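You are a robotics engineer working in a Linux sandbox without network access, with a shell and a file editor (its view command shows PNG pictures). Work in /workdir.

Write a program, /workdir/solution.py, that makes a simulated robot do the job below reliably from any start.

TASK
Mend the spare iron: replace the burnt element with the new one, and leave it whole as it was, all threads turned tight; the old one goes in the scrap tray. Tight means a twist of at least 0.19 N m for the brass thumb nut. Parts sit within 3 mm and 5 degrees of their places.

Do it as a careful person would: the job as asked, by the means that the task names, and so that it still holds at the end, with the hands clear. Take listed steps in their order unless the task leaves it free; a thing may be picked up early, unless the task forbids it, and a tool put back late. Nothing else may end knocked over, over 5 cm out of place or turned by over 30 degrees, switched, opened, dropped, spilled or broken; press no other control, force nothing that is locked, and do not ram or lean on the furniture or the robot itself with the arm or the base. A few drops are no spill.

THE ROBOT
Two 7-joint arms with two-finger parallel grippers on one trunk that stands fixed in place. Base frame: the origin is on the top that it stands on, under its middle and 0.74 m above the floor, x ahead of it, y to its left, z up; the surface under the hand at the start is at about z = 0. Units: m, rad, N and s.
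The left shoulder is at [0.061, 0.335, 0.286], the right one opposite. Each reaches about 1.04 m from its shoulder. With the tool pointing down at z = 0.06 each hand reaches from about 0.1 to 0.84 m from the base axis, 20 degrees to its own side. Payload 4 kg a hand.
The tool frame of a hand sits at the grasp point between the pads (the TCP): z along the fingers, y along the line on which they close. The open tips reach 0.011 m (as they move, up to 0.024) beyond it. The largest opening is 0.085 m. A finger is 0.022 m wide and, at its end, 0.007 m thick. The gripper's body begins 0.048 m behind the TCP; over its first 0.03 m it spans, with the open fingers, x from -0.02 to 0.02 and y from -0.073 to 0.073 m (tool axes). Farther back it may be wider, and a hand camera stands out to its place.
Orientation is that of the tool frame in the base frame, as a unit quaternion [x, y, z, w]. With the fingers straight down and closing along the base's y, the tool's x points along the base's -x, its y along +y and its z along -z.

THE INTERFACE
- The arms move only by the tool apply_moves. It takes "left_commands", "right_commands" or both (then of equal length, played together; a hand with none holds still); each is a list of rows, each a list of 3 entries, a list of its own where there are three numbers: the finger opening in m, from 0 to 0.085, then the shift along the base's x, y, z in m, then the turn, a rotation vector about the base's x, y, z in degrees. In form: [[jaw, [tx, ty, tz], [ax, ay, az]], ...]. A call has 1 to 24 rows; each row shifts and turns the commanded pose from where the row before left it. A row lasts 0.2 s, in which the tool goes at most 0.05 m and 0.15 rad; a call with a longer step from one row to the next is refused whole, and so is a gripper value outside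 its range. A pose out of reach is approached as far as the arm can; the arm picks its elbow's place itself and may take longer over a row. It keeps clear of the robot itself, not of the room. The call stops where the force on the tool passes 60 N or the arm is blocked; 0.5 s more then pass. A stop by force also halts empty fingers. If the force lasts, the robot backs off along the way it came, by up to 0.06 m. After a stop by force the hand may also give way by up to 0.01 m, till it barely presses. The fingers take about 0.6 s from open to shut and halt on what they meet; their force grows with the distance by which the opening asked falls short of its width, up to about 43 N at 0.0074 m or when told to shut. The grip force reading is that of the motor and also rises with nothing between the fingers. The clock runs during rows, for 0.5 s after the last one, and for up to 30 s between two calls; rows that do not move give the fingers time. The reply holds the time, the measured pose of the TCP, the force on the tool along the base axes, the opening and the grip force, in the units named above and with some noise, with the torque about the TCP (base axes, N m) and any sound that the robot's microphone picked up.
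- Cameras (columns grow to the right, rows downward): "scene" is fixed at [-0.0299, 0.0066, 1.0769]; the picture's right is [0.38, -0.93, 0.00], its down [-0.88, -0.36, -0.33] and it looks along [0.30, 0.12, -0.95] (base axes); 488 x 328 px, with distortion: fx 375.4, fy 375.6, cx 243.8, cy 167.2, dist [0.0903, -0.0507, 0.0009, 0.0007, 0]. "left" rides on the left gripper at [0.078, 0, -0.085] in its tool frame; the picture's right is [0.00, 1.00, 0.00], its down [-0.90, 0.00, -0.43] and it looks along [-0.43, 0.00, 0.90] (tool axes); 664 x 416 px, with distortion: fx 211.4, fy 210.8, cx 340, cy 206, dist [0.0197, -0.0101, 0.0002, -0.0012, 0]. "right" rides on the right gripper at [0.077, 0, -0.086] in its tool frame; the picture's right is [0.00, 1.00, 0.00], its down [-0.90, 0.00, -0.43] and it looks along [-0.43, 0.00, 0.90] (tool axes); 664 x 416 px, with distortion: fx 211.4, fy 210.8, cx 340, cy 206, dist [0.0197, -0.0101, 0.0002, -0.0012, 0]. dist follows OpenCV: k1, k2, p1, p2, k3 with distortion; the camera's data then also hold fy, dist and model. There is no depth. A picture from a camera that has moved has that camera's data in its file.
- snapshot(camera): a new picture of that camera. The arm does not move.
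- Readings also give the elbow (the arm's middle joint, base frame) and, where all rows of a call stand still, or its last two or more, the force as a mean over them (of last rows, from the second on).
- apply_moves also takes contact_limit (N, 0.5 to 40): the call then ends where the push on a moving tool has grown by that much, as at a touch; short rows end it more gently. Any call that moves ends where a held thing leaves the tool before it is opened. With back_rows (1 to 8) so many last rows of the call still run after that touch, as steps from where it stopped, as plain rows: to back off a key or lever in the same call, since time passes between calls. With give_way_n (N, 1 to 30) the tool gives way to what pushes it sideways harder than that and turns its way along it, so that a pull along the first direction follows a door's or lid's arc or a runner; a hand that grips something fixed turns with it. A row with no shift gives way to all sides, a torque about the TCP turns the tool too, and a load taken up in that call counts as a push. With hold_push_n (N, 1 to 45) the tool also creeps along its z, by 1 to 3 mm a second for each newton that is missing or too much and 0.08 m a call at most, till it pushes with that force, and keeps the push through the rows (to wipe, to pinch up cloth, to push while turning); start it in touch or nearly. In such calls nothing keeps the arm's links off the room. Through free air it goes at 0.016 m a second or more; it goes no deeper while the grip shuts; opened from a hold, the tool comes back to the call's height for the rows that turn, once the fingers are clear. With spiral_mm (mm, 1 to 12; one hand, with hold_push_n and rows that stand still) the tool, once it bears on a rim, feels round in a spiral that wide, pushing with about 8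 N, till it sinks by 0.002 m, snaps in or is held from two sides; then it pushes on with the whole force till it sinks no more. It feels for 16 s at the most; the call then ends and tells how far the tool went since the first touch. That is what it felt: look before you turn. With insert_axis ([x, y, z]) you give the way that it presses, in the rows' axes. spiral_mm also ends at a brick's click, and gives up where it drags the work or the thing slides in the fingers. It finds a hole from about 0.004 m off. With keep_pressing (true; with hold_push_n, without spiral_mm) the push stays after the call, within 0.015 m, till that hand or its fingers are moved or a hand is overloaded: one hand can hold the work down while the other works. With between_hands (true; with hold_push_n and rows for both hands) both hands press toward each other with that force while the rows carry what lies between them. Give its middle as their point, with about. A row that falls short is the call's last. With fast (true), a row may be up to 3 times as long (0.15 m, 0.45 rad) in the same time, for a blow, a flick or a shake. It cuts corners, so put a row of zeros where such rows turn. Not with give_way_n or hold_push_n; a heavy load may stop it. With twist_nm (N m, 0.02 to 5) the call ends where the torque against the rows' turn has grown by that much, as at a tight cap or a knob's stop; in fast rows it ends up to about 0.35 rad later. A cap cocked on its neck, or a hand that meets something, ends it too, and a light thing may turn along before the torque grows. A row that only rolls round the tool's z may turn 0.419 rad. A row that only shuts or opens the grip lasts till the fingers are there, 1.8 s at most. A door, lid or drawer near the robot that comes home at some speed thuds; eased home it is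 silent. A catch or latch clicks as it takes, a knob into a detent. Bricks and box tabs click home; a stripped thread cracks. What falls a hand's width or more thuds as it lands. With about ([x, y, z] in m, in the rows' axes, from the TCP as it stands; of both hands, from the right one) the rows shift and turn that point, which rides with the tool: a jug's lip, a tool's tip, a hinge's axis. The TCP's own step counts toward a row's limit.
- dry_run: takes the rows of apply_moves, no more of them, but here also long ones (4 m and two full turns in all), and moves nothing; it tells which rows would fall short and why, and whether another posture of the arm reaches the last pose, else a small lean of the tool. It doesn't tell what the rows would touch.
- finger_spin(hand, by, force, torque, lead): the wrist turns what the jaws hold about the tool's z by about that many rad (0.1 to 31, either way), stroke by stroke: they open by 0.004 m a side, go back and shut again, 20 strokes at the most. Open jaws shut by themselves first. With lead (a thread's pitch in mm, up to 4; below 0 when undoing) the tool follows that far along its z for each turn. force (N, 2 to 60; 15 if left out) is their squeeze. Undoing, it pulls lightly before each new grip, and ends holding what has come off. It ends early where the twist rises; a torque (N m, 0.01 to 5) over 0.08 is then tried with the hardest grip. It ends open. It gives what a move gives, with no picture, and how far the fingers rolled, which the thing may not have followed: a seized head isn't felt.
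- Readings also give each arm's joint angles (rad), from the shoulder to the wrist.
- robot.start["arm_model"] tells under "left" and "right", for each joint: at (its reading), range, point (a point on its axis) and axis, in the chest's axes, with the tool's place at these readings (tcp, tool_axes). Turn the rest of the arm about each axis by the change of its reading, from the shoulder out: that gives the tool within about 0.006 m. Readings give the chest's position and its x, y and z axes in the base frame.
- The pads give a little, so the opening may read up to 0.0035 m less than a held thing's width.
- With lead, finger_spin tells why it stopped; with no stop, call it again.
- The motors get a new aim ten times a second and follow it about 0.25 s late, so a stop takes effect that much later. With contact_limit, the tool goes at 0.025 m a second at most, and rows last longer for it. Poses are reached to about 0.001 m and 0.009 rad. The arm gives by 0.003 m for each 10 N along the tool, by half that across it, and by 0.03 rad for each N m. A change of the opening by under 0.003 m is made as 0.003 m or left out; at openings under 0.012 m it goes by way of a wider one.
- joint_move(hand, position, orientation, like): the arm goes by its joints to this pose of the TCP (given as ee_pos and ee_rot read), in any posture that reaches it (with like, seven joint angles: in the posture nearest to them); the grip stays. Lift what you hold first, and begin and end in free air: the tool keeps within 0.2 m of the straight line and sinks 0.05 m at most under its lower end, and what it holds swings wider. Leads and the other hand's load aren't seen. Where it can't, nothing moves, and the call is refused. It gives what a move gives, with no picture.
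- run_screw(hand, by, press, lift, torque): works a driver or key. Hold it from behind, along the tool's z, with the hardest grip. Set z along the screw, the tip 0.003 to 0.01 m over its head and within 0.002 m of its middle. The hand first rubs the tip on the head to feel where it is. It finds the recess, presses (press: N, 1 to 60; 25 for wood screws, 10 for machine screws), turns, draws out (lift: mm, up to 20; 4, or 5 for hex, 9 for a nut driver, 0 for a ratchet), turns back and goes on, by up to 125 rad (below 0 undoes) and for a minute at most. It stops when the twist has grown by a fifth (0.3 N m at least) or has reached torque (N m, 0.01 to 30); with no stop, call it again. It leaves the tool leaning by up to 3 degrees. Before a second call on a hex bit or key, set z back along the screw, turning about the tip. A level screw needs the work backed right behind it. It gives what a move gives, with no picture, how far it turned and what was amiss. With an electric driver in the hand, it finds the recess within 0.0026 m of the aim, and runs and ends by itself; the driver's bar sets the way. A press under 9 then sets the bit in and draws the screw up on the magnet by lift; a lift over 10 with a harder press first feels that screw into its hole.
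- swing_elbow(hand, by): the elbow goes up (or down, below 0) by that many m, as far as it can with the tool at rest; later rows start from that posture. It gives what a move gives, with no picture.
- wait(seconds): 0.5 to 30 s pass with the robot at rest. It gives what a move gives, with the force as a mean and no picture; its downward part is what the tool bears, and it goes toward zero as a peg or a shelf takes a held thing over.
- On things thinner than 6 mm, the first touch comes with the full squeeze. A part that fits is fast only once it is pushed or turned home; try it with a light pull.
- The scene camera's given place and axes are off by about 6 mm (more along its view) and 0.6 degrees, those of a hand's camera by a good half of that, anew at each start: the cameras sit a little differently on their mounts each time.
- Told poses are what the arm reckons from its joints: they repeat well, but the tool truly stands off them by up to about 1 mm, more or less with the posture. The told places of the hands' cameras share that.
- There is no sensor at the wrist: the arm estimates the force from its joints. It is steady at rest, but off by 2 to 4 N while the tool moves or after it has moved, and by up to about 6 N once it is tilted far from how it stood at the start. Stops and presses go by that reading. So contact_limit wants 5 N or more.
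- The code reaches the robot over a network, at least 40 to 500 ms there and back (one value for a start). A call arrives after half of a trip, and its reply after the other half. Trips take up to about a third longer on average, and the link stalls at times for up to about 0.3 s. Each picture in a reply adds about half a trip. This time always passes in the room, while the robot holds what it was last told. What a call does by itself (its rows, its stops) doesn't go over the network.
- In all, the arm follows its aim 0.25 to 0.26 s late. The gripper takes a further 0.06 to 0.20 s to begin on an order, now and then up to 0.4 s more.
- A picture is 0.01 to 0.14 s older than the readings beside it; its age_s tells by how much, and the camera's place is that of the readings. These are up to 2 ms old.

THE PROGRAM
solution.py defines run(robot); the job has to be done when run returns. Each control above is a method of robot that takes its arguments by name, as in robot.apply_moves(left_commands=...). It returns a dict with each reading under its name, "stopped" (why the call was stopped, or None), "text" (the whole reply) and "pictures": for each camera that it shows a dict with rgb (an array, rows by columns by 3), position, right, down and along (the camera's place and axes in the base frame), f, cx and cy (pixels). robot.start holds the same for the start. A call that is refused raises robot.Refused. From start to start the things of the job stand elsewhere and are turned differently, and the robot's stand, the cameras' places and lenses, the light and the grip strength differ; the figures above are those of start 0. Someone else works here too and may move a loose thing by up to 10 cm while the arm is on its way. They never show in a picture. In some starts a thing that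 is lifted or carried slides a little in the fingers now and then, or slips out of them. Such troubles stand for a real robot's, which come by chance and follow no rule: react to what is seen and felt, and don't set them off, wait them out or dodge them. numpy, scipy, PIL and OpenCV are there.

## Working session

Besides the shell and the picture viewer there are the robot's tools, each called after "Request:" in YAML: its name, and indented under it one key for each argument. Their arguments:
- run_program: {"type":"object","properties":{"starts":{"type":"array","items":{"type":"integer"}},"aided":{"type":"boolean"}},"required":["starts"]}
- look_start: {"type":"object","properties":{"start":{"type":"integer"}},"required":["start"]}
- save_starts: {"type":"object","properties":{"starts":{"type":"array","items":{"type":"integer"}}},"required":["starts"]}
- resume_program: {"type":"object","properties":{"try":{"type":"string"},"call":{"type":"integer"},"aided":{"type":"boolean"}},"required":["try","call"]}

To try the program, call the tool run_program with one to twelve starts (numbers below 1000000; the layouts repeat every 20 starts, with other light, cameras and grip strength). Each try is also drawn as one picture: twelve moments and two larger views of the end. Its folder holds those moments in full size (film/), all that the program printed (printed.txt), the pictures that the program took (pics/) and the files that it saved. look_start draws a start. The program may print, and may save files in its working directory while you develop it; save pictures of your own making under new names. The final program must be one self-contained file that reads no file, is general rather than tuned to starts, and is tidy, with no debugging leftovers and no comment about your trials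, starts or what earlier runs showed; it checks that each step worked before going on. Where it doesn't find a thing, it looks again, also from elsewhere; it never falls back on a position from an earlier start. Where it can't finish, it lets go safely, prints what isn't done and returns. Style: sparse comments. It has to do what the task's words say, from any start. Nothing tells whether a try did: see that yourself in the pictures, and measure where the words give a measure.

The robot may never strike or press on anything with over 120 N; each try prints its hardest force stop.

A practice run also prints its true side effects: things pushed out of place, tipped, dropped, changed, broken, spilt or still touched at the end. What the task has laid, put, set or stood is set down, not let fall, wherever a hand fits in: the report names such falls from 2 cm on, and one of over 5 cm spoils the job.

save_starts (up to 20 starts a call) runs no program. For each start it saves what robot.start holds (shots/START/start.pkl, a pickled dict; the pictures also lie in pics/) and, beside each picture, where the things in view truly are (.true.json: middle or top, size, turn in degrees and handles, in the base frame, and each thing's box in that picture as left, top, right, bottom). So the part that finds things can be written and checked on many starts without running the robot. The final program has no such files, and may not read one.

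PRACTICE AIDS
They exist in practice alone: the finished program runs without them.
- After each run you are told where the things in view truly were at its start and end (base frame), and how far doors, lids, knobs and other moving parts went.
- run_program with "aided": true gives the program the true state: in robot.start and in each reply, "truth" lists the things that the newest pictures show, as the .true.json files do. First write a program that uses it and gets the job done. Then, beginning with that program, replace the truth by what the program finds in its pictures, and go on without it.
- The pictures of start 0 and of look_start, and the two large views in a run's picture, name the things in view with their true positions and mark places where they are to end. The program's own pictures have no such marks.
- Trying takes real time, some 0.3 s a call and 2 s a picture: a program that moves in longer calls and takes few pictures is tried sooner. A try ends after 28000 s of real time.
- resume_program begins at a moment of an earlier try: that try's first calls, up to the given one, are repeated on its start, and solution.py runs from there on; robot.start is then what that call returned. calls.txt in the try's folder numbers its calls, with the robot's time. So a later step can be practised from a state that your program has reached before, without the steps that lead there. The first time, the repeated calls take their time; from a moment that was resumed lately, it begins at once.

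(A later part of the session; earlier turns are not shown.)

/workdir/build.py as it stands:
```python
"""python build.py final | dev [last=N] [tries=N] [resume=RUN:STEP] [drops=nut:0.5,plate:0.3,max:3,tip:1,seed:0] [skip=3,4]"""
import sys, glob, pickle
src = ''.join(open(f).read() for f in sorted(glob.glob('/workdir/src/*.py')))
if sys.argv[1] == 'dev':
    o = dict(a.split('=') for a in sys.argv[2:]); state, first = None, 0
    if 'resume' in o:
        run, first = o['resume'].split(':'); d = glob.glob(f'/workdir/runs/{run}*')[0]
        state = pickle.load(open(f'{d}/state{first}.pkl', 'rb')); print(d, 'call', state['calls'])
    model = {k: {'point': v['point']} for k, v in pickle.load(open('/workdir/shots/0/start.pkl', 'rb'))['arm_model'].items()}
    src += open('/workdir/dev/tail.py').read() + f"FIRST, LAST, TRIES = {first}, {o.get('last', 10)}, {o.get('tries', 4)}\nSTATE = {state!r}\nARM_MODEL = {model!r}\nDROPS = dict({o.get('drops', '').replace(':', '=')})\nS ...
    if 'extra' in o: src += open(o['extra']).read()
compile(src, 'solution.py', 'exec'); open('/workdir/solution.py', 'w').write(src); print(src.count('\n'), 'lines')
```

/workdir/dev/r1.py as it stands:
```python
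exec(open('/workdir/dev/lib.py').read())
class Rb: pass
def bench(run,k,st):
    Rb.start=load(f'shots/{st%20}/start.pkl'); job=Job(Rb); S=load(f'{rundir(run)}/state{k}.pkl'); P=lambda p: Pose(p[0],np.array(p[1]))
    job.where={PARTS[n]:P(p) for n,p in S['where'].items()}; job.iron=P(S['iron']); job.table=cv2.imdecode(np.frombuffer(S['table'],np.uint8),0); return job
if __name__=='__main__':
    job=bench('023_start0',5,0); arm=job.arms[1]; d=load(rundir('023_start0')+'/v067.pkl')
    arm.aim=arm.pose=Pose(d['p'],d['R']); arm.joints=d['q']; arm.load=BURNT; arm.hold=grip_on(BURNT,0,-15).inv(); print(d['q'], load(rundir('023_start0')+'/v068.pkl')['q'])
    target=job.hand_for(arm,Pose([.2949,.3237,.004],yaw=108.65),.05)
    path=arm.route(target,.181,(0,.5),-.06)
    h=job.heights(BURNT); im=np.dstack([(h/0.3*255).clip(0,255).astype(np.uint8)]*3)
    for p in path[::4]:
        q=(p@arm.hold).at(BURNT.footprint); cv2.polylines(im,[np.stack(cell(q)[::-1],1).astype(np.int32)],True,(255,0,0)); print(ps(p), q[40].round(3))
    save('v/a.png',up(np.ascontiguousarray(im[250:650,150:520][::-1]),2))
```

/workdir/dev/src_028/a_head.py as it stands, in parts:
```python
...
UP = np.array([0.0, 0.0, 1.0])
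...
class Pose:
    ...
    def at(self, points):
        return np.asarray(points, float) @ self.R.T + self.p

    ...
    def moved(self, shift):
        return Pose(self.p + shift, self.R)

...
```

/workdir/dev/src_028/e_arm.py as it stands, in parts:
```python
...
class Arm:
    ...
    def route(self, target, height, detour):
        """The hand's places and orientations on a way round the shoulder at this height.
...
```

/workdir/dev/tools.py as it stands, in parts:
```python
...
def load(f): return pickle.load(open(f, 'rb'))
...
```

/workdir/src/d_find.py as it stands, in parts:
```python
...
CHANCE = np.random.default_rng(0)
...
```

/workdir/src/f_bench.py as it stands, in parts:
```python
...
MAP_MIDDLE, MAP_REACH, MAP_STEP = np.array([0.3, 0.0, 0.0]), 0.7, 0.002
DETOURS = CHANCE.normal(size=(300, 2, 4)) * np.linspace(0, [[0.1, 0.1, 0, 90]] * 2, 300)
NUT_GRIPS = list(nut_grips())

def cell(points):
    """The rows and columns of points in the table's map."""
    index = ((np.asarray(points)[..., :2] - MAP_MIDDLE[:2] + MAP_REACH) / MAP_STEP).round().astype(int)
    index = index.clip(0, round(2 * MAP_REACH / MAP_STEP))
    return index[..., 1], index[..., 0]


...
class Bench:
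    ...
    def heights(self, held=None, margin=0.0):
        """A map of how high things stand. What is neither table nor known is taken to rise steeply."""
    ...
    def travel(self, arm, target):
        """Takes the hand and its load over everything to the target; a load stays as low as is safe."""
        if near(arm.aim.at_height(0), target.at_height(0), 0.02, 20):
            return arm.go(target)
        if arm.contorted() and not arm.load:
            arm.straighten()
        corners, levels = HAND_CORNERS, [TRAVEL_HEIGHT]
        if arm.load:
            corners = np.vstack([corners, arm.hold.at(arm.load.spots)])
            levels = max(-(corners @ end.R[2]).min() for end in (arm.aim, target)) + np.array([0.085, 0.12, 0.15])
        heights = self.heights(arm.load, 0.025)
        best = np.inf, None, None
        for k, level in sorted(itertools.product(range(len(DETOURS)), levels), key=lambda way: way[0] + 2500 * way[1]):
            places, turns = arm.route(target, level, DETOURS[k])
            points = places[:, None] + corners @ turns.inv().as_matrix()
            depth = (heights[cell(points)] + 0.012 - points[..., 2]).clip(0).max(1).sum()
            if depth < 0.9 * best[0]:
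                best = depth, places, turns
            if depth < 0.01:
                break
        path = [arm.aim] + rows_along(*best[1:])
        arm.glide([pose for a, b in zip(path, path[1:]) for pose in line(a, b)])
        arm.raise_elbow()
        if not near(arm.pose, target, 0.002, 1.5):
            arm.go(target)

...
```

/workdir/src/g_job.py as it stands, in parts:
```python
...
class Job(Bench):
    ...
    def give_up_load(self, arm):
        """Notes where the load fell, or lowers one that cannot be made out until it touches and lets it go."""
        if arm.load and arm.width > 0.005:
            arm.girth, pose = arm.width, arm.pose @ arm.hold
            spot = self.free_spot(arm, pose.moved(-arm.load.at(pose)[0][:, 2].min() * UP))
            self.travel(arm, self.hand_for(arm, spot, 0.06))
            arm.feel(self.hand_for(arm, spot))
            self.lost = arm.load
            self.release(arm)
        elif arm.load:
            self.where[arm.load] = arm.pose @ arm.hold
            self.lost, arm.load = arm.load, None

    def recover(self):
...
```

View /workdir/runs/028_start103/film/11_1952s.png

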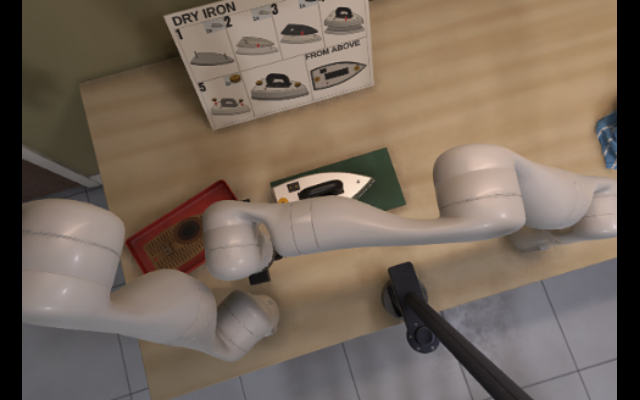

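```bash
cd /workdir && python - <<'E'
import sys; sys.path.insert(0,'dev'); from ed import *
sub('f','''            depth = (heights[cell(points)] + 0.012 - points[..., 2]).clip(0).max(1).sum()
''','''            strides = np.linalg.norm(np.gradient(points, axis=0), axis=2) / 0.004
            depth = np.max(strides * (heights[cell(points)] + 0.012 - points[..., 2]).clip(0), 1).sum()
''')
sub('f','''        best = np.inf, None, None
        for k, level in sorted(itertools.product(range(len(DETOURS)), levels), key=lambda way: way[0] + 2500 * way[1]):
            places, turns = arm.route(target, level, DETOURS[k])
''','''        best = np.inf, None, None
        for k, level in sorted(itertools.product(range(300), levels), key=lambda way: way[0] + 2500 * way[1]):
            places, turns = arm.route(target, level, CHANCE.normal(size=(2, 4)) * WIDEST_DETOUR * k / 300)
''')
sub('f','''DETOURS = CHANCE.normal(size=(300, 2, 4)) * np.linspace(0, [[0.1, 0.1, 0, 90]] * 2, 300)
''','''WIDEST_DETOUR = np.array([0.1, 0.1, 0, 90])
''')
sub('g','''            self.where[arm.load] = arm.pose @ arm.hold
            self.lost, arm.load = arm.load, None
''','''            pose = arm.pose @ arm.hold
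            spots = pose.at(arm.load.spots)
            fall = np.min(spots[:, 2] - self.heights(arm.load)[cell(spots)])
            self.where[arm.load] = pose.moved(-max(0, fall) * UP)
            self.lost, arm.load = arm.load, None
''')
E
grep -h " route " runs/02[5679]_*/log.txt | awk '{print $5, ($6>0?"detour":"direct"), ($NF>=0.01?"cost":"free")}' | sort | uniq -c | sort -k1 -n -r | head -30; grep " route " runs/02[679]_*/log.txt | awk '$NF>=0.01' | cut -c1-120 | head -40; export OMP_NUM_THREADS=1; time python dev/m6.py "027" 1
```

```text
    146 0.180 detour cost
     66 0.178 detour free
     55 0.180 detour free
     53 0.121 direct free
     37 0.179 direct free
     31 0.113 direct free
     26 0.178 direct free
     25 0.114 direct free
     20 0.177 detour free
     20 0.122 direct free
     18 0.113 detour free
     16 0.115 direct free
     13 0.112 direct free
     12 0.116 direct free
     10 0.179 detour free
      9 0.180 direct free
      8 0.114 detour free
      7 0.149 detour free
      6 0.112 detour free
      5 0.150 detour free
      4 0.139 direct free
      4 0.131 direct free
      4 0.120 direct free
      4 0.116 detour free
      4 0.115 detour free
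      3 0.170 detour free
      3 0.117 direct free
      3 0.103 direct free
      2 0.183 direct free
      2 0.179 detour cost
runs/026_start0/log.txt: 174  353.4      route right 0.180 254 of 300 rows 56 cost 0.063
runs/026_start0/log.txt: 184  380.1        route right 0.180 201 of 300 rows 55 cost 0.023
runs/026_start0/log.txt: 189  396.2        route right 0.180 287 of 300 rows 40 cost 0.060
runs/026_start0/log.txt: 192  406.1        route right 0.180 298 of 300 rows 39 cost 0.044
runs/026_start10/log.txt: 183  401.8      route left 0.180 263 of 300 rows 34 cost 0.077
runs/026_start10/log.txt: 191  423.2        route left 0.180 120 of 300 rows 35 cost 0.080
runs/026_start10/log.txt: 196  436.8        route left 0.180 263 of 300 rows 32 cost 0.197
runs/026_start10/log.txt: 199  445.9        route left 0.180 249 of 300 rows 28 cost 0.162
runs/026_start10/log.txt: 281  618.7      route left 0.180 298 of 300 rows 56 cost 0.031
runs/026_start10/log.txt: 306  673.2      route left 0.180 226 of 300 rows 35 cost 0.462
runs/026_start10/log.txt: 309  682.3      route left 0.180 283 of 300 rows 44 cost 0.132
runs/026_start10/log.txt: 312  693.6      route left 0.180 292 of 300 rows 85 cost 0.246
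runs/026_start11/log.txt: 281  498.7    route left 0.181 403 of 900 rows 11 cost 0.262
runs/026_start11/log.txt: 306  541.0    route left 0.182 319 of 900 rows 11 cost 0.262
runs/026_start11/log.txt: 312  549.3      route left 0.180 254 of 300 rows 56 cost 0.239
runs/026_start13/log.txt: 159  298.2      route left 0.180 210 of 300 rows 37 cost 0.078
runs/026_start13/log.txt: 167  318.0        route left 0.180 298 of 300 rows 56 cost 0.080
runs/026_start13/log.txt: 172  332.9        route left 0.180 263 of 300 rows 32 cost 0.191
runs/026_start13/log.txt: 176  341.7        route left 0.180 298 of 300 rows 42 cost 0.255
runs/026_start13/log.txt: 277  504.6      route left 0.180 226 of 300 rows 36 cost 0.474
runs/026_start13/log.txt: 280  513.3      route left 0.180 292 of 300 rows 84 cost 0.128
runs/026_start13/log.txt: 285  532.8      route left 0.180 292 of 300 rows 87 cost 0.255
runs/026_start15/log.txt: 184  331.8      route left 0.180 226 of 300 rows 38 cost 0.466
runs/026_start15/log.txt: 187  340.7      route left 0.180 254 of 300 rows 53 cost 0.132
runs/026_start15/log.txt: 191  353.4      route left 0.180 249 of 300 rows 28 cost 0.130
runs/026_start15/log.txt: 194  360.5    route left 0.180 226 of 300 rows 20 cost 0.234
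runs/026_start15/log.txt: 196  371.8    route left 0.180 254 of 300 rows 43 cost 0.378
runs/026_start15/log.txt: 199  385.9    route left 0.180 278 of 300 rows 18 cost 0.111
runs/026_start15/log.txt: 214  438.5      route right 0.180 201 of 300 rows 52 cost 0.031
runs/026_start15/log.txt: 218  450.9      route right 0.180 249 of 300 rows 24 cost 0.138
runs/026_start15/log.txt: 220  456.5      route right 0.180 298 of 300 rows 39 cost 0.103
runs/026_start15/log.txt: 223  465.9    route right 0.180 287 of 300 rows 34 cost 0.276
runs/026_start15/log.txt: 226  479.8    route right 0.180 242 of 300 rows 30 cost 0.350
runs/026_start15/log.txt: 229  490.3    route right 0.180 278 of 300 rows 13 cost 0.110
runs/026_start15/log.txt: 245  547.6      route right 0.180 201 of 300 rows 52 cost 0.031
runs/026_start15/log.txt: 249  559.9      route right 0.180 249 of 300 rows 24 cost 0.139
runs/026_start15/log.txt: 251  565.8      route right 0.180 298 of 300 rows 39 cost 0.103
runs/026_start15/log.txt: 254  575.2    route right 0.180 287 of 300 rows 34 cost 0.278
runs/026_start15/log.txt: 257  589.7    route right 0.180 242 of 300 rows 30 cost 0.351
runs/026_start15/log.txt: 260  600.8    route right 0.180 278 of 300 rows 13 cost 0.111
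start20 burnt v52 was True | truth (159.0, 34) | 0.75 y157 t35 6s
start20 new e v65 was True | truth (62.0, 10) | 0.91 y61 t10 6s
start20 press v83 was True | truth (-91.0, 11) | 0.92 y-90 t10 5s
start21 press v55 was True | truth (-78.0, 13) | 0.91 y-77 t12 5s
start21 press v61 was False | truth (-82.0, 6) | 0.94 y-82 t6 5s
start23 press v55 was True | truth (-87.0, 0) | 0.82 y-87 t0 5s
start23 burnt v66 was True | truth (-90.0, 0) | 0.78 y-90 t0 6s
start23 burnt v73 was True | truth (-84.0, 21) | 0.70 y-83 t21 6s
start23 burnt v78 was False | truth (-84.0, 21) | 0.68 y-84 t20 6s
start23 burnt v88 was False | truth (-84.0, 21) | 0.86 y-84 t21 5s
start23 burnt v98 was False | truth (-84.0, 21) | 0.85 y-84 t21 5s
start23 burnt v108 was False | truth (-84.0, 21) | 0.84 y-84 t21 5s
start24 press v45 was True | truth (-90.0, 0) | 0.84 y-90 t0 6s
start24 press v52 was True | truth (-85.0, 14) | 0.92 y-85 t13 5s
start24 burnt v64 was True | truth (137.0, 3) | 0.80 y137 t3 5s
start26 cover v79 was True | truth (-80.0, 19) | 0.80 y-80 t19 6s
start28 burnt v51 was True | truth (-101.0, 25) | 0.90 y-98 t25 6s
start28 new e v64 was True | truth (-43.0, 0) | 0.88 y-43 t0 4s
start28 new e v70 was True | truth (-49.0, 0) | 0.89 y-49 t0 4s
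start32 cover v41 was True | truth (-88.0, 5) | 0.82 y-88 t5 7s
start32 cover v45 was True | truth (-89.0, 0) | 0.81 y-89 t0 5s
start34 cover v79 was True | truth (-81.0, 12) | 0.89 y-81 t12 6s
start34 cover v85 was True | truth (-98.0, 0) | 0.86 y-98 t0 5s
start36 press v64 was True | truth (-85.0, 13) | 0.93 y-84 t12 5s
start37 cover v40 was True | truth (-92.0, 14) | 0.88 y-92 t14 7s
start37 cover v88 was True | truth (-97.0, 14) | 0.91 y-96 t14 5s
start37 cover v94 was False | truth (-98.0, 126) | 0.68 y-157 t11 7s
start37 cover v98 was False | truth (-98.0, 126) | NO 6s
start37 cover v110 was False | truth (-98.0, 126) | NO 6s
start37 cover v122 was True | truth (-98.0, 126) | NO 6s
start37 cover v126 was False | truth (-98.0, 126) | NO 6s
start37 cover v138 was False | truth (-98.0, 126) | NO 6s
start37 cover v150 was False | truth (-98.0, 126) | NO 6s
start38 cover v40 was True | truth (-92.0, 5) | 0.87 y-92 t5 6s
start38 burnt v58 was False | truth (-87.0, 2) | 0.85 y-87 t2 5s
start38 burnt v68 was False | truth (-87.0, 2) | 0.86 y-87 t2 5s
start38 burnt v78 was False | truth (-87.0, 2) | 0.86 y-87 t2 5s
start38 burnt v88 was True | truth (-87.0, 2) | 0.87 y-87 t2 5s
real	1m48.706s
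user	3m30.188s
sys	0m2.111s
```

```bash
cd /workdir && python build.py dev tries=7
```

```text
1833 lines
```

Request:
run_program:
  starts: [40,41,42,43,44,45,46,47,48,49,50,51]
  aided: true

```text
start 40: the program ran to its end; ended at 882 s after 525 calls; force stops 0; side effects: none; picture: runs/031_start40/film.png
truly, at the start (base frame, m): new element middle [0.344, -0.241, 0.012], turned -9.0 degrees; iron cover middle [0.28, 0.072, 0.072], turned -90.0 degrees; brass thumb nut middle [0.28, 0.173, 0.064], turned -90.0 degrees; brass thumb nut middle [0.28, -0.008, 0.064], turned -90.0 degrees; scrap tray top [0.261, 0.416, 0.004], turned -71.0 degrees; soleplate middle [0.28, 0.072, 0.038], turned -90.0 degrees; rubber service mat middle [0.28, 0.07, 0.005], turned -90.0 degrees; scrap tray middle [0.261, 0.416, 0.014], turned -71.0 degrees; iron leaflet middle [0.615, 0.121, 0.133], turned -92.0 degrees
truly, at the end (base frame, m): iron cover middle [0.278, 0.07, 0.072], turned -90.0 degrees; brass thumb nut middle [0.279, 0.172, 0.064], turned 112.0 degrees; brass thumb nut middle [0.279, -0.009, 0.064], turned 117.0 degrees; burnt element middle [0.26, 0.418, 0.016], turned 109.0 degrees; scrap tray top [0.261, 0.416, 0.004], turned -71.0 degrees; rubber service mat middle [0.28, 0.07, 0.005], turned -90.0 degrees; soleplate middle [0.279, 0.07, 0.038], turned -90.0 degrees; scrap tray middle [0.261, 0.416, 0.014], turned -71.0 degrees; iron leaflet middle [0.615, 0.121, 0.133], turned -92.0 degrees
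step 10 ok t 879.6 calls 523
The iron is mended.

start 41: the program ran to its end; ended at 1000 s after 530 calls; force stops 0; side effects: none; picture: runs/031_start41/film.png
truly, at the start (base frame, m): new element middle [0.311, -0.454, 0.012], turned -21.0 degrees; iron cover middle [0.28, -0.128, 0.072], turned -90.0 degrees; brass thumb nut middle [0.28, -0.027, 0.064], turned -90.0 degrees; brass thumb nut middle [0.28, -0.208, 0.064], turned -90.0 degrees; scrap tray top [0.295, 0.229, 0.004], turned -107.0 degrees; soleplate middle [0.28, -0.128, 0.038], turned -90.0 degrees; rubber service mat middle [0.28, -0.13, 0.005], turned -90.0 degrees; scrap tray middle [0.295, 0.229, 0.014], turned -107.0 degrees; iron leaflet middle [0.63, -0.149, 0.133], turned -91.0 degrees
truly, at the end (base frame, m): iron cover middle [0.276, -0.123, 0.072], turned -90.0 degrees; brass thumb nut middle [0.276, -0.022, 0.064], turned -147.0 degrees; brass thumb nut middle [0.277, -0.203, 0.064], turned -144.0 degrees; burnt element middle [0.295, 0.23, 0.016], turned 73.0 degrees; rubber service mat middle [0.279, -0.128, 0.005], turned -90.0 degrees; soleplate middle [0.277, -0.123, 0.038], turned -90.0 degrees; striped t-shirt middle [0.218, -0.861, 0.032], its own corners (two of the hem, then the upper outer ends) [[0.139, -0.865, 0.001], [0.211, -0.857, 0.001], [0.267, -0.959, 0.001], [0.163, -0.784, 0.001]], the middle of its top edge [0.302, -0.883, 0.005], 20% lying open; iron leaflet middle [0.63, -0.149, 0.133], turned -91.0 degrees
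step 10 ok t 997.8 calls 528
The iron is mended.

start 42: the program ran to its end; ended at 1104 s after 608 calls; force stops 0; side effects: none; picture: runs/031_start42/film.png
truly, at the start (base frame, m): new element middle [0.224, -0.479, 0.012], turned -148.0 degrees; iron cover middle [0.23, -0.128, 0.072], turned -90.0 degrees; brass thumb nut middle [0.23, -0.027, 0.064], turned -90.0 degrees; brass thumb nut middle [0.23, -0.208, 0.064], turned -90.0 degrees; scrap tray top [0.266, 0.213, 0.004], turned -104.0 degrees; iron leaflet middle [0.574, -0.162, 0.133], turned -90.0 degrees; soleplate middle [0.23, -0.128, 0.038], turned -90.0 degrees; rubber service mat middle [0.23, -0.13, 0.005], turned -90.0 degrees
truly, at the end (base frame, m): iron cover middle [0.232, -0.126, 0.072], turned -90.0 degrees; brass thumb nut middle [0.232, -0.025, 0.064], turned -140.0 degrees; brass thumb nut middle [0.231, -0.206, 0.064], turned 49.0 degrees; burnt element middle [0.266, 0.212, 0.016], turned -104.0 degrees; scrap tray top [0.266, 0.213, 0.004], turned -104.0 degrees; rubber service mat middle [0.231, -0.129, 0.005], turned -90.0 degrees; soleplate middle [0.232, -0.127, 0.038], turned -90.0 degrees; striped t-shirt middle [0.168, -0.861, 0.032], its own corners (two of the hem, then the upper outer ends) [[0.089, -0.865, 0.001], [0.161, -0.857, 0.001], [0.218, -0.959, 0.001], [0.114, -0.784, 0.001]], the middle of its top edge [0.252, -0.883, 0.005], 20% lying open; iron leaflet middle [0.574, -0.162, 0.133], turned -90.0 degrees
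Trying to screw the nose nut on tight: the nose nut is not where the fingers should hold it.
step 10 ok t 1100.9 calls 606
The iron is mended.

start 43: the program ran to its end; ended at 963 s after 498 calls; force stops 0; side effects: none; picture: runs/031_start43/film.png
truly, at the start (base frame, m): new element middle [0.276, -0.294, 0.012], turned -106.0 degrees; iron cover middle [0.28, 0.072, 0.072], turned -90.0 degrees; brass thumb nut middle [0.28, 0.173, 0.064], turned -90.0 degrees; brass thumb nut middle [0.28, -0.008, 0.064], turned -90.0 degrees; scrap tray top [0.286, 0.432, 0.004], turned -73.0 degrees; soleplate middle [0.28, 0.072, 0.038], turned -90.0 degrees; rubber service mat middle [0.28, 0.07, 0.005], turned -90.0 degrees; iron leaflet middle [0.618, 0.107, 0.133], turned -91.0 degrees; scrap tray middle [0.286, 0.432, 0.014], turned -73.0 degrees
truly, at the end (base frame, m): iron cover middle [0.279, 0.071, 0.072], turned -90.0 degrees; brass thumb nut middle [0.279, 0.173, 0.064], turned 108.0 degrees; brass thumb nut middle [0.279, -0.008, 0.064], turned 114.0 degrees; burnt element middle [0.286, 0.433, 0.016], turned -73.0 degrees; scrap tray top [0.286, 0.432, 0.004], turned -73.0 degrees; rubber service mat middle [0.28, 0.07, 0.005], turned -90.0 degrees; soleplate middle [0.279, 0.071, 0.038], turned -90.0 degrees; scrap tray middle [0.286, 0.432, 0.014], turned -73.0 degrees; iron leaflet middle [0.618, 0.107, 0.133], turned -91.0 degrees
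step 10 ok t 960.0 calls 496
The iron is mended.

start 44: the program ran to its end; ended at 925 s after 517 calls; force stops 0; side effects: none; picture: runs/031_start44/film.png
truly, at the start (base frame, m): new element middle [0.352, -0.299, 0.012], turned -27.0 degrees; iron cover middle [0.28, 0.072, 0.072], turned -90.0 degrees; brass thumb nut middle [0.28, 0.173, 0.064], turned -90.0 degrees; brass thumb nut middle [0.28, -0.008, 0.064], turned -90.0 degrees; scrap tray top [0.252, 0.43, 0.004], turned -76.0 degrees; iron leaflet middle [0.622, 0.043, 0.133], turned -90.0 degrees; rubber service mat middle [0.28, 0.07, 0.005], turned -90.0 degrees; soleplate middle [0.28, 0.072, 0.038], turned -90.0 degrees; scrap tray middle [0.252, 0.43, 0.014], turned -76.0 degrees
truly, at the end (base frame, m): iron cover middle [0.281, 0.071, 0.072], turned -90.0 degrees; brass thumb nut middle [0.28, 0.173, 0.064], turned 103.0 degrees; brass thumb nut middle [0.28, -0.008, 0.064], turned 116.0 degrees; burnt element middle [0.252, 0.431, 0.016], turned 104.0 degrees; scrap tray top [0.252, 0.43, 0.004], turned -76.0 degrees; rubber service mat middle [0.28, 0.07, 0.005], turned -90.0 degrees; soleplate middle [0.28, 0.071, 0.038], turned -90.0 degrees; scrap tray middle [0.252, 0.43, 0.014], turned -76.0 degrees; iron leaflet middle [0.622, 0.043, 0.133], turned -90.0 degrees
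step 10 ok t 922.3 calls 515
The iron is mended.

start 45: the program ran to its end; ended at 3557 s after 1421 calls; force stops 0; side effects: none; picture: runs/031_start45/film.png
truly, at the start (base frame, m): new element middle [0.298, -0.265, 0.012], turned 122.0 degrees; iron cover middle [0.28, 0.022, 0.072], turned -90.0 degrees; brass thumb nut middle [0.28, 0.123, 0.064], turned -90.0 degrees; brass thumb nut middle [0.28, -0.058, 0.064], turned -90.0 degrees; scrap tray top [0.294, 0.345, 0.004], turned -89.0 degrees; iron leaflet middle [0.626, 0.058, 0.133], turned -89.0 degrees; scrap tray middle [0.294, 0.345, 0.014], turned -89.0 degrees; soleplate middle [0.28, 0.022, 0.038], turned -90.0 degrees; rubber service mat middle [0.28, 0.02, 0.005], turned -90.0 degrees
truly, at the end (base frame, m): new element middle [0.298, -0.265, 0.012], turned 122.0 degrees; iron cover middle [0.279, 0.021, 0.072], turned -89.0 degrees; scrap tray top [0.294, 0.345, 0.004], turned -89.0 degrees; scrap tray middle [0.294, 0.345, 0.014], turned -89.0 degrees; soleplate middle [0.279, 0.021, 0.038], turned -89.0 degrees; rubber service mat middle [0.28, 0.02, 0.005], turned -90.0 degrees
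Trying to take the heel nut off: the heel nut slipped.
Trying to take the heel nut off: the right arm was stopped: it fell short.
Trying to take the heel nut off: the right arm was stopped: it fell short.
Trying to take the heel nut off: the right arm was stopped: it fell short.
Trying to take the heel nut off: the right arm was stopped: it fell short.
Trying to take the heel nut off: the right arm was stopped: it fell short.
Trying to take the heel nut off: the right arm was stopped: it fell short.
step 1 FAILED t 3555.9 calls 1420
Not done: take the heel nut off; take the nose nut off; take the cover off; take the pressure plate off; put the burnt element in the scrap tray; fit the new element; fit the pressure plate; fit the cover; screw the heel nut on tight; screw the nose nut on tight

start 46: the program ran to its end; ended at 852 s after 506 calls; force stops 0; side effects: none; picture: runs/031_start46/film.png
truly, at the start (base frame, m): new element middle [0.268, -0.319, 0.012], turned 139.0 degrees; iron cover middle [0.28, -0.028, 0.072], turned -90.0 degrees; brass thumb nut middle [0.28, 0.073, 0.064], turned -90.0 degrees; brass thumb nut middle [0.28, -0.108, 0.064], turned -90.0 degrees; scrap tray top [0.333, 0.321, 0.004], turned -76.0 degrees; iron leaflet middle [0.626, -0.069, 0.133], turned -90.0 degrees; soleplate middle [0.28, -0.028, 0.038], turned -90.0 degrees; scrap tray middle [0.333, 0.321, 0.014], turned -76.0 degrees; rubber service mat middle [0.28, -0.03, 0.005], turned -90.0 degrees
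truly, at the end (base frame, m): iron cover middle [0.278, -0.027, 0.072], turned -90.0 degrees; brass thumb nut middle [0.278, 0.074, 0.064], turned -120.0 degrees; brass thumb nut middle [0.279, -0.107, 0.064], turned -167.0 degrees; burnt element middle [0.332, 0.323, 0.016], turned 104.0 degrees; scrap tray top [0.333, 0.321, 0.004], turned -76.0 degrees; rubber service mat middle [0.28, -0.03, 0.005], turned -90.0 degrees; soleplate middle [0.279, -0.027, 0.038], turned -90.0 degrees; iron leaflet middle [0.626, -0.069, 0.133], turned -90.0 degrees; scrap tray middle [0.333, 0.321, 0.014], turned -76.0 degrees
step 10 ok t 849.3 calls 504
The iron is mended.

start 47: the program ran to its end; ended at 950 s after 561 calls; force stops 0; side effects: none; picture: runs/031_start47/film.png
truly, at the start (base frame, m): new element middle [0.306, -0.262, 0.012], turned -12.0 degrees; iron cover middle [0.23, 0.022, 0.072], turned -90.0 degrees; brass thumb nut middle [0.23, 0.123, 0.064], turned -90.0 degrees; brass thumb nut middle [0.23, -0.058, 0.064], turned -90.0 degrees; scrap tray top [0.252, 0.375, 0.004], turned -107.0 degrees; iron leaflet middle [0.568, -0.008, 0.133], turned -91.0 degrees; scrap tray middle [0.252, 0.375, 0.014], turned -107.0 degrees; rubber service mat middle [0.23, 0.02, 0.005], turned -90.0 degrees; soleplate middle [0.23, 0.022, 0.038], turned -90.0 degrees
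truly, at the end (base frame, m): iron cover middle [0.229, 0.019, 0.072], turned -91.0 degrees; brass thumb nut middle [0.231, 0.121, 0.064], turned 113.0 degrees; brass thumb nut middle [0.229, -0.06, 0.064], turned -168.0 degrees; burnt element middle [0.252, 0.374, 0.016], turned 73.0 degrees; scrap tray top [0.252, 0.375, 0.004], turned -107.0 degrees; rubber service mat middle [0.23, 0.019, 0.005], turned -90.0 degrees; soleplate middle [0.23, 0.02, 0.038], turned -90.0 degrees; iron leaflet middle [0.568, -0.008, 0.133], turned -91.0 degrees; scrap tray middle [0.252, 0.375, 0.014], turned -107.0 degrees
step 10 ok t 947.1 calls 559
The iron is mended.

start 48: the program ran to its end; ended at 902 s after 529 calls; force stops 0; side effects: none; picture: runs/031_start48/film.png
truly, at the start (base frame, m): new element middle [0.273, -0.459, 0.012], turned -43.0 degrees; iron cover middle [0.23, -0.128, 0.072], turned -90.0 degrees; brass thumb nut middle [0.23, -0.027, 0.064], turned -90.0 degrees; brass thumb nut middle [0.23, -0.208, 0.064], turned -90.0 degrees; scrap tray top [0.233, 0.227, 0.004], turned -85.0 degrees; iron leaflet middle [0.574, -0.13, 0.133], turned -90.0 degrees; soleplate middle [0.23, -0.128, 0.038], turned -90.0 degrees; rubber service mat middle [0.23, -0.13, 0.005], turned -90.0 degrees
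truly, at the end (base frame, m): iron cover middle [0.23, -0.127, 0.072], turned -90.0 degrees; brass thumb nut middle [0.23, -0.026, 0.064], turned -139.0 degrees; brass thumb nut middle [0.231, -0.207, 0.064], turned -101.0 degrees; burnt element middle [0.233, 0.226, 0.016], turned -85.0 degrees; scrap tray top [0.233, 0.227, 0.004], turned -85.0 degrees; rubber service mat middle [0.23, -0.13, 0.005], turned -90.0 degrees; soleplate middle [0.231, -0.128, 0.038], turned -90.0 degrees; striped t-shirt middle [0.168, -0.861, 0.032], its own corners (two of the hem, then the upper outer ends) [[0.089, -0.865, 0.001], [0.161, -0.857, 0.001], [0.217, -0.959, 0.001], [0.113, -0.784, 0.001]], the middle of its top edge [0.252, -0.883, 0.005], 20% lying open; iron leaflet middle [0.574, -0.13, 0.133], turned -90.0 degrees
step 10 ok t 899.8 calls 527
The iron is mended.

start 49: the program ran to its end; ended at 962 s after 565 calls; force stops 0; side effects: none; picture: runs/031_start49/film.png
truly, at the start (base frame, m): new element middle [0.318, -0.365, 0.012], turned -45.0 degrees; iron cover middle [0.28, -0.078, 0.072], turned -90.0 degrees; brass thumb nut middle [0.28, 0.023, 0.064], turned -90.0 degrees; brass thumb nut middle [0.28, -0.158, 0.064], turned -90.0 degrees; scrap tray top [0.311, 0.262, 0.004], turned -82.0 degrees; scrap tray middle [0.311, 0.262, 0.014], turned -82.0 degrees; iron leaflet middle [0.615, -0.101, 0.133], turned -87.0 degrees; soleplate middle [0.28, -0.078, 0.038], turned -90.0 degrees; rubber service mat middle [0.28, -0.08, 0.005], turned -90.0 degrees
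truly, at the end (base frame, m): iron cover middle [0.28, -0.078, 0.072], turned -90.0 degrees; brass thumb nut middle [0.281, 0.023, 0.064], turned -138.0 degrees; brass thumb nut middle [0.28, -0.158, 0.064], turned 132.0 degrees; burnt element middle [0.311, 0.262, 0.016], turned 98.0 degrees; rubber service mat middle [0.28, -0.08, 0.005], turned -90.0 degrees; soleplate middle [0.28, -0.078, 0.038], turned -90.0 degrees; striped t-shirt middle [0.218, -0.811, 0.032], its own corners (two of the hem, then the upper outer ends) [[0.139, -0.815, 0.001], [0.211, -0.807, 0.001], [0.268, -0.909, 0.001], [0.164, -0.734, 0.001]], the middle of its top edge [0.302, -0.833, 0.005], 20% lying open; iron leaflet middle [0.615, -0.101, 0.133], turned -87.0 degrees
Trying to take the cover off: the cover slipped.
Trying to screw the heel nut on tight: the heel nut is not where the fingers should hold it.
step 10 ok t 960.1 calls 563
The iron is mended.

start 50: the program ran to its end; ended at 854 s after 486 calls; force stops 0; side effects: none; picture: runs/031_start50/film.png
truly, at the start (base frame, m): new element middle [0.255, -0.323, 0.012], turned -143.0 degrees; iron cover middle [0.28, -0.028, 0.072], turned -90.0 degrees; brass thumb nut middle [0.28, 0.073, 0.064], turned -90.0 degrees; brass thumb nut middle [0.28, -0.108, 0.064], turned -90.0 degrees; scrap tray top [0.269, 0.325, 0.004], turned -96.0 degrees; iron leaflet middle [0.626, -0.024, 0.133], turned -89.0 degrees; rubber service mat middle [0.28, -0.03, 0.005], turned -90.0 degrees; soleplate middle [0.28, -0.028, 0.038], turned -90.0 degrees; scrap tray middle [0.269, 0.325, 0.014], turned -96.0 degrees
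truly, at the end (base frame, m): iron cover middle [0.279, -0.028, 0.072], turned -90.0 degrees; brass thumb nut middle [0.279, 0.073, 0.064], turned -140.0 degrees; brass thumb nut middle [0.279, -0.108, 0.064], turned -154.0 degrees; burnt element middle [0.27, 0.324, 0.016], turned 84.0 degrees; rubber service mat middle [0.28, -0.03, 0.005], turned -90.0 degrees; soleplate middle [0.279, -0.028, 0.038], turned -90.0 degrees; striped t-shirt middle [0.218, -0.761, 0.032], its own corners (two of the hem, then the upper outer ends) [[0.139, -0.765, 0.001], [0.211, -0.757, 0.001], [0.267, -0.859, 0.001], [0.163, -0.684, 0.001]], the middle of its top edge [0.302, -0.783, 0.005], 20% lying open; iron leaflet middle [0.626, -0.024, 0.133], turned -89.0 degrees
step 10 ok t 851.4 calls 484
The iron is mended.

start 51: the program ran to its end; ended at 1024 s after 595 calls; force stops 0; side effects: none; picture: runs/031_start51/film.png
truly, at the start (base frame, m): new element middle [0.26, -0.255, 0.012], turned -108.0 degrees; iron cover middle [0.23, 0.072, 0.072], turned -90.0 degrees; brass thumb nut middle [0.23, 0.173, 0.064], turned -90.0 degrees; brass thumb nut middle [0.23, -0.008, 0.064], turned -90.0 degrees; scrap tray top [0.277, 0.432, 0.004], turned -74.0 degrees; iron leaflet middle [0.573, 0.081, 0.133], turned -92.0 degrees; scrap tray middle [0.277, 0.432, 0.014], turned -74.0 degrees; soleplate middle [0.23, 0.072, 0.038], turned -90.0 degrees; rubber service mat middle [0.23, 0.07, 0.005], turned -90.0 degrees
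truly, at the end (base frame, m): pressure plate middle [0.232, 0.095, 0.036], turned -88.0 degrees; iron cover middle [0.231, 0.092, 0.072], turned -88.0 degrees; brass thumb nut middle [0.229, 0.194, 0.064], turned 118.0 degrees; brass thumb nut middle [0.215, -0.027, 0.016], turned -34.0 degrees; burnt element middle [0.278, 0.432, 0.016], turned 106.0 degrees; scrap tray top [0.277, 0.432, 0.004], turned -74.0 degrees; rubber service mat middle [0.229, 0.07, 0.005], turned -90.0 degrees; soleplate middle [0.232, 0.092, 0.038], turned -88.0 degrees; scrap tray middle [0.277, 0.432, 0.014], turned -74.0 degrees; iron leaflet middle [0.573, 0.081, 0.133], turned -92.0 degrees
Trying to take the cover off: the cover slipped.
Trying to fit the cover: the cover slipped.
Trying to screw the nose nut on tight: the nose nut is not on its stud.
Trying to screw the nose nut on tight: the nose nut is not on its stud.
Trying to screw the nose nut on tight: the nose nut is not on its stud.
Trying to screw the nose nut on tight: the nose nut is not on its stud.
Trying to screw the nose nut on tight: the nose nut is not on its stud.
Trying to screw the nose nut on tight: the nose nut is not on its stud.
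Trying to screw the nose nut on tight: the nose nut is not on its stud.
step 10 FAILED t 1021.3 calls 593
Not done: screw the nose nut on tight
```

```bash
cd /workdir; grep -n "TROUBLE" runs/031_start45/log.txt | head -3; awk '/===== 1/{p=1} p' runs/031_start45/log.txt | grep -v -E " spin | weigh " | cut -c1-230 | sed -n '28,110p'
```

```text
87:  83  185.7  TROUBLE the heel nut slipped
  73  170.2  look 19 left (278.5 123.0 90.8 y1.15 t179.53) w 0.0314 F [-3.3  1.3  2.3]
  73  170.2  settle [v19] heel nut (276.0 122.9 63.7 y-90.11 t0.00) d [ 0.3 -0.2  0.9] [ 0.  0. -0.] met 0.83 vis 0.46
  79  181.1  lift left
  80  182.7    feel left (278.2 122.9 108.7 y-88.53 t179.85) 20 -> 0.0000
  82  183.6    look 20 left (278.7 122.7 111.8 y-88.54 t179.74) w 0.0241 F [-1.7  1.9  0. ]
  82  183.6    settle [v20] heel nut (278.0 123.6 84.0 y-88.54 t0.17) d [-0.8 -0.7  0.2] [-0.02 -0.08 -0.  ] met 1.00 vis 0.31
  82  183.6  put_aside left
  82  183.6    set_down left (328.6 -105.1 9.0 y180.00 t0.00)
  82  183.6      route left 0.178 238 of 239 rows 15 cost 0.000
  83  185.7      !! apply_moves {} stopped in row 5 (left hand): the held thing left the tool; the commanded pose is now the measured one
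  83  185.7  TROUBLE the heel nut slipped
  83  185.7  free_hands 
  83  185.7    give_up_load left
  85  188.3  search heel nut
  85  188.3    look_round [0.2842 0.0944 0.    ] 0.2000
  89  198.7      look 21 left (284.4 94.4 199.8 y18.64 t179.74) w 0.0851 F [-1.8  1.9  1.4]
  91  203.5      look 22 left (284.0 94.5 199.9 y133.59 t179.84) w 0.0851 F [0.3 0.9 1.1]
  93  210.4      !! swing_elbow {'hand': 'left', 'by': 0.04413549207451639} 
  94  210.4      look 23 left (283.9 94.6 200.1 y-111.51 t180.00) w 0.0851 F [-2.   3.1  1.1]
  94  210.4      look_round [0.3466 0.0451 0.005 ] 0.0800
  97  221.2        go (346.6 45.1 115.0 y20.17 t180.00) err (0.5 -0.0 -0.0 a0.2) F [-1.  2.  2.]
  98  221.2        look 24 left (347.1 45.1 115.0 y20.39 t179.89) w 0.0851 F [-1.1  2.5  2.2]
 100  227.2        go (346.6 45.1 148.0 y135.17 t180.00) err (0.2 0.5 -0.2 a0.3) F [-1.  0.  2.]
 101  227.2        look 25 left (346.8 45.6 147.8 y134.97 t179.77) w 0.0851 F [-1.1  0.5  2.3]
 103  233.9        !! swing_elbow {'hand': 'left', 'by': 0.024956045044018493} 
 104  234.9        go (346.6 45.1 162.0 y-109.83 t180.00) err (0.4 0.4 0.2 a0.1) F [-2.  2. -0.]
 105  234.9        look 26 left (347.0 45.5 162.2 y-109.79 t179.89) w 0.0851 F [-1.9  1.6 -0.5]
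 105  234.9        settle [v24 v25 v26] heel nut (355.1 46.7 21.3 y-172.87 t90.00) d [-0.9  0.4 -1.6] [ 0.  0. -0.] met 0.48 vis 0.53
 105  234.9      inspect heel nut [v24 v25 v26] [0.3466 0.0451 0.005 ] -> False
 105  234.9      look_round [0.3496 0.2506 0.005 ] 0.0800
 108  245.8        go (349.6 250.6 85.0 y49.66 t180.00) err (-0.7 -0.1 0.0 a0.1) F [-1.  2.  0.]
 109  245.8        look 27 left (348.9 250.5 85.0 y49.69 t179.89) w 0.0851 F [-1.1  1.8  0.5]
 111  252.6        go (349.6 250.6 85.0 y164.66 t180.00) err (-0.2 0.3 -0.7 a0.3) F [-2.  2.  1.]
 112  252.6        look 28 left (349.4 250.9 84.3 y164.37 t179.84) w 0.0851 F [-1.9  1.6  0.7]
 114  259.3        go (349.6 250.6 85.0 y-80.34 t180.00) err (-0.4 0.3 -0.4 a0.2) F [-1.  1.  2.]
 115  259.3        look 29 left (349.2 250.9 84.6 y-80.51 t179.84) w 0.0851 F [-1.4  1.   1.7]
 115  259.3        settle [v27 v28 v29] heel nut (373.5 252.6 20.0 y-178.69 t90.00) d [-3.4  0.6  0.2] [0. 0. 0.] met 0.36 vis 0.51
 115  259.3      inspect heel nut [v27 v28 v29] [0.3496 0.2506 0.005 ] -> False
 115  259.3      look_round [0.3196 0.0481 0.057 ] 0.0800
 118  272.1        go (319.6 48.1 162.0 y17.65 t180.00) err (-0.3 -0.1 -0.3 a0.3) F [-1.  1.  1.]
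 119  272.1        look 30 left (319.3 48.0 161.7 y17.95 t179.84) w 0.0851 F [-0.9  0.6  1.4]
 121  277.9        go (319.6 48.1 148.0 y132.65 t180.00) err (-0.1 -0.0 0.1 a0.1) F [-1.  2.  0.]
 122  277.9        look 31 left (319.5 48.1 148.1 y132.72 t179.89) w 0.0851 F [-1.2  2.5  0.5]
 124  283.7        go (319.6 48.1 162.0 y-112.35 t180.00) err (-0.1 0.3 0.3 a0.1) F [-1.  1. -1.]
 125  283.7        look 32 left (319.5 48.4 162.3 y-112.43 t179.89) w 0.0851 F [-1.2  1.3 -0.7]
 125  283.7        settle [v30 v31 v32] heel nut (339.3 45.4 50.3 y177.24 t90.00) d [ 3.5  4.8 -0.1] [ 0. -0. -0.] met 0.43 vis 0.52
 125  283.7      inspect heel nut [v30 v31 v32] [0.3196 0.0481 0.057 ] -> False
 125  283.7    spot_nut heel nut [v21 v22 v23] -> False
 127  288.8    look 33 left (284.4 94.5 200.1 y179.66 t179.74) w 0.0851 F [-3.5  1.8 -0.5]
 127  288.8      look_round [0.3466 0.0451 0.005 ] 0.0800
 129  296.4        go (346.6 45.1 115.0 y20.17 t180.00) err (-0.0 -0.3 -0.0 a0.0) F [-1.  1.  1.]
 130  296.4        look 34 left (346.6 44.8 115.0 y20.15 t180.00) w 0.0851 F [-1.3  1.1  1.4]
 132  302.5        go (346.6 45.1 148.0 y135.17 t180.00) err (0.2 0.5 0.6 a0.1) F [-1.  2.  1.]
 133  302.5        look 35 left (346.8 45.6 148.6 y135.08 t180.00) w 0.0851 F [-1.1  2.4  1.2]
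 135  308.3        go (346.6 45.1 162.0 y-109.83 t180.00) err (-0.7 0.1 0.5 a0.2) F [0. 1. 1.]
 136  308.3        look 36 left (345.9 45.2 162.5 y-109.79 t179.84) w 0.0851 F [0.4 1.4 1. ]
 136  308.3        settle [v34 v35 v36] heel nut (337.0 45.2 21.4 y7.18 t90.00) d [-0.8  0.7  1.9] [0. 0. 0.] met 0.39 vis 0.52
 136  308.3      inspect heel nut [v34 v35 v36] [0.3466 0.0451 0.005 ] -> False
 136  308.3      look_round [0.1786 0.2251 0.005 ] 0.0800
 140  324.0        go (178.6 225.1 85.0 y142.93 t180.00) err (0.4 -0.2 0.5 a0.2) F [-2.  1. -0.]
 141  324.0        look 37 right (179.0 224.9 85.5 y143.02 t179.84) w 0.0851 F [-2.4  1.  -0.1]
 141  324.0        route right 0.180 11 of 12 rows 18 cost 0.000
 143  330.6        go (178.6 225.1 85.0 y-102.07 t180.00) err (-0.3 -0.3 -0.4 a0.4) F [-0.  1. -1.]
 144  330.6        look 38 right (178.3 224.8 84.6 y-102.34 t179.68) w 0.0851 F [-0.1  1.  -1. ]
 144  330.6        route right 0.180 77 of 78 rows 18 cost 0.000
 146  338.0        !! swing_elbow {'hand': 'right', 'by': 0.04437595105283221} 
 147  339.4        go (178.6 225.1 85.0 y12.93 t180.00) err (-0.5 -0.1 -1.4 a0.3) F [0. 2. 0.]
 148  339.4        look 39 right (178.1 225.0 83.6 y12.86 t179.74) w 0.0851 F [0.2 1.6 0.3]
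 148  339.4        settle [v37 v38 v39] heel nut (173.3 230.6 7.4 y12.78 t60.62) d [ 0.5  0.5 -0. ] [0. 0. 0.] met 0.30 vis 0.49
 148  339.4      inspect heel nut [v37 v38 v39] [0.1786 0.2251 0.005 ] -> False
 148  339.4      look_round [ 0.1756 -0.0329  0.005 ] 0.0800
 151  352.8        go (175.6 -32.9 85.0 y133.71 t180.00) err (-0.2 1.2 -0.2 a0.4) F [-1.  1. -0.]
 152  352.8        look 40 right (175.4 -31.7 84.8 y133.99 t179.77) w 0.0851 F [-0.7  0.9 -0.4]
 154  359.5        go (175.6 -32.9 85.0 y-111.29 t180.00) err (0.1 0.6 -1.0 a0.4) F [ 0.  1. -0.]
 155  359.5        look 41 right (175.7 -32.3 84.0 y-111.19 t179.59) w 0.0851 F [ 0.2  0.6 -0.5]
 155  359.5        route right 0.180 148 of 300 rows 19 cost 0.361
 157  365.8        look 42 right (175.7 -32.6 204.3 y4.01 t179.89) w 0.0851 F [-0.1  0.4 -1.1]
 157  365.8        settle [v40 v41 v42] heel nut (191.4 -36.0 15.0 y-0.14 t90.00) d [2.7 0.1 1. ] [-0.  0. -0.] met 0.36 vis 0.42
 157  365.8      inspect heel nut [v40 v41 v42] [ 0.1756 -0.0329  0.005 ] -> False
 157  365.8    spot_nut heel nut [v33] -> False
 157  365.8    route right 0.180 83 of 300 rows 31 cost 0.292
 160  375.8    look 43 right (330.1 100.0 200.7 y-180.00 t179.89) w 0.0851 F [-0.1  0.6 -1. ]
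 160  375.8      look_round [0.3451 0.0436 0.005 ] 0.0800
```

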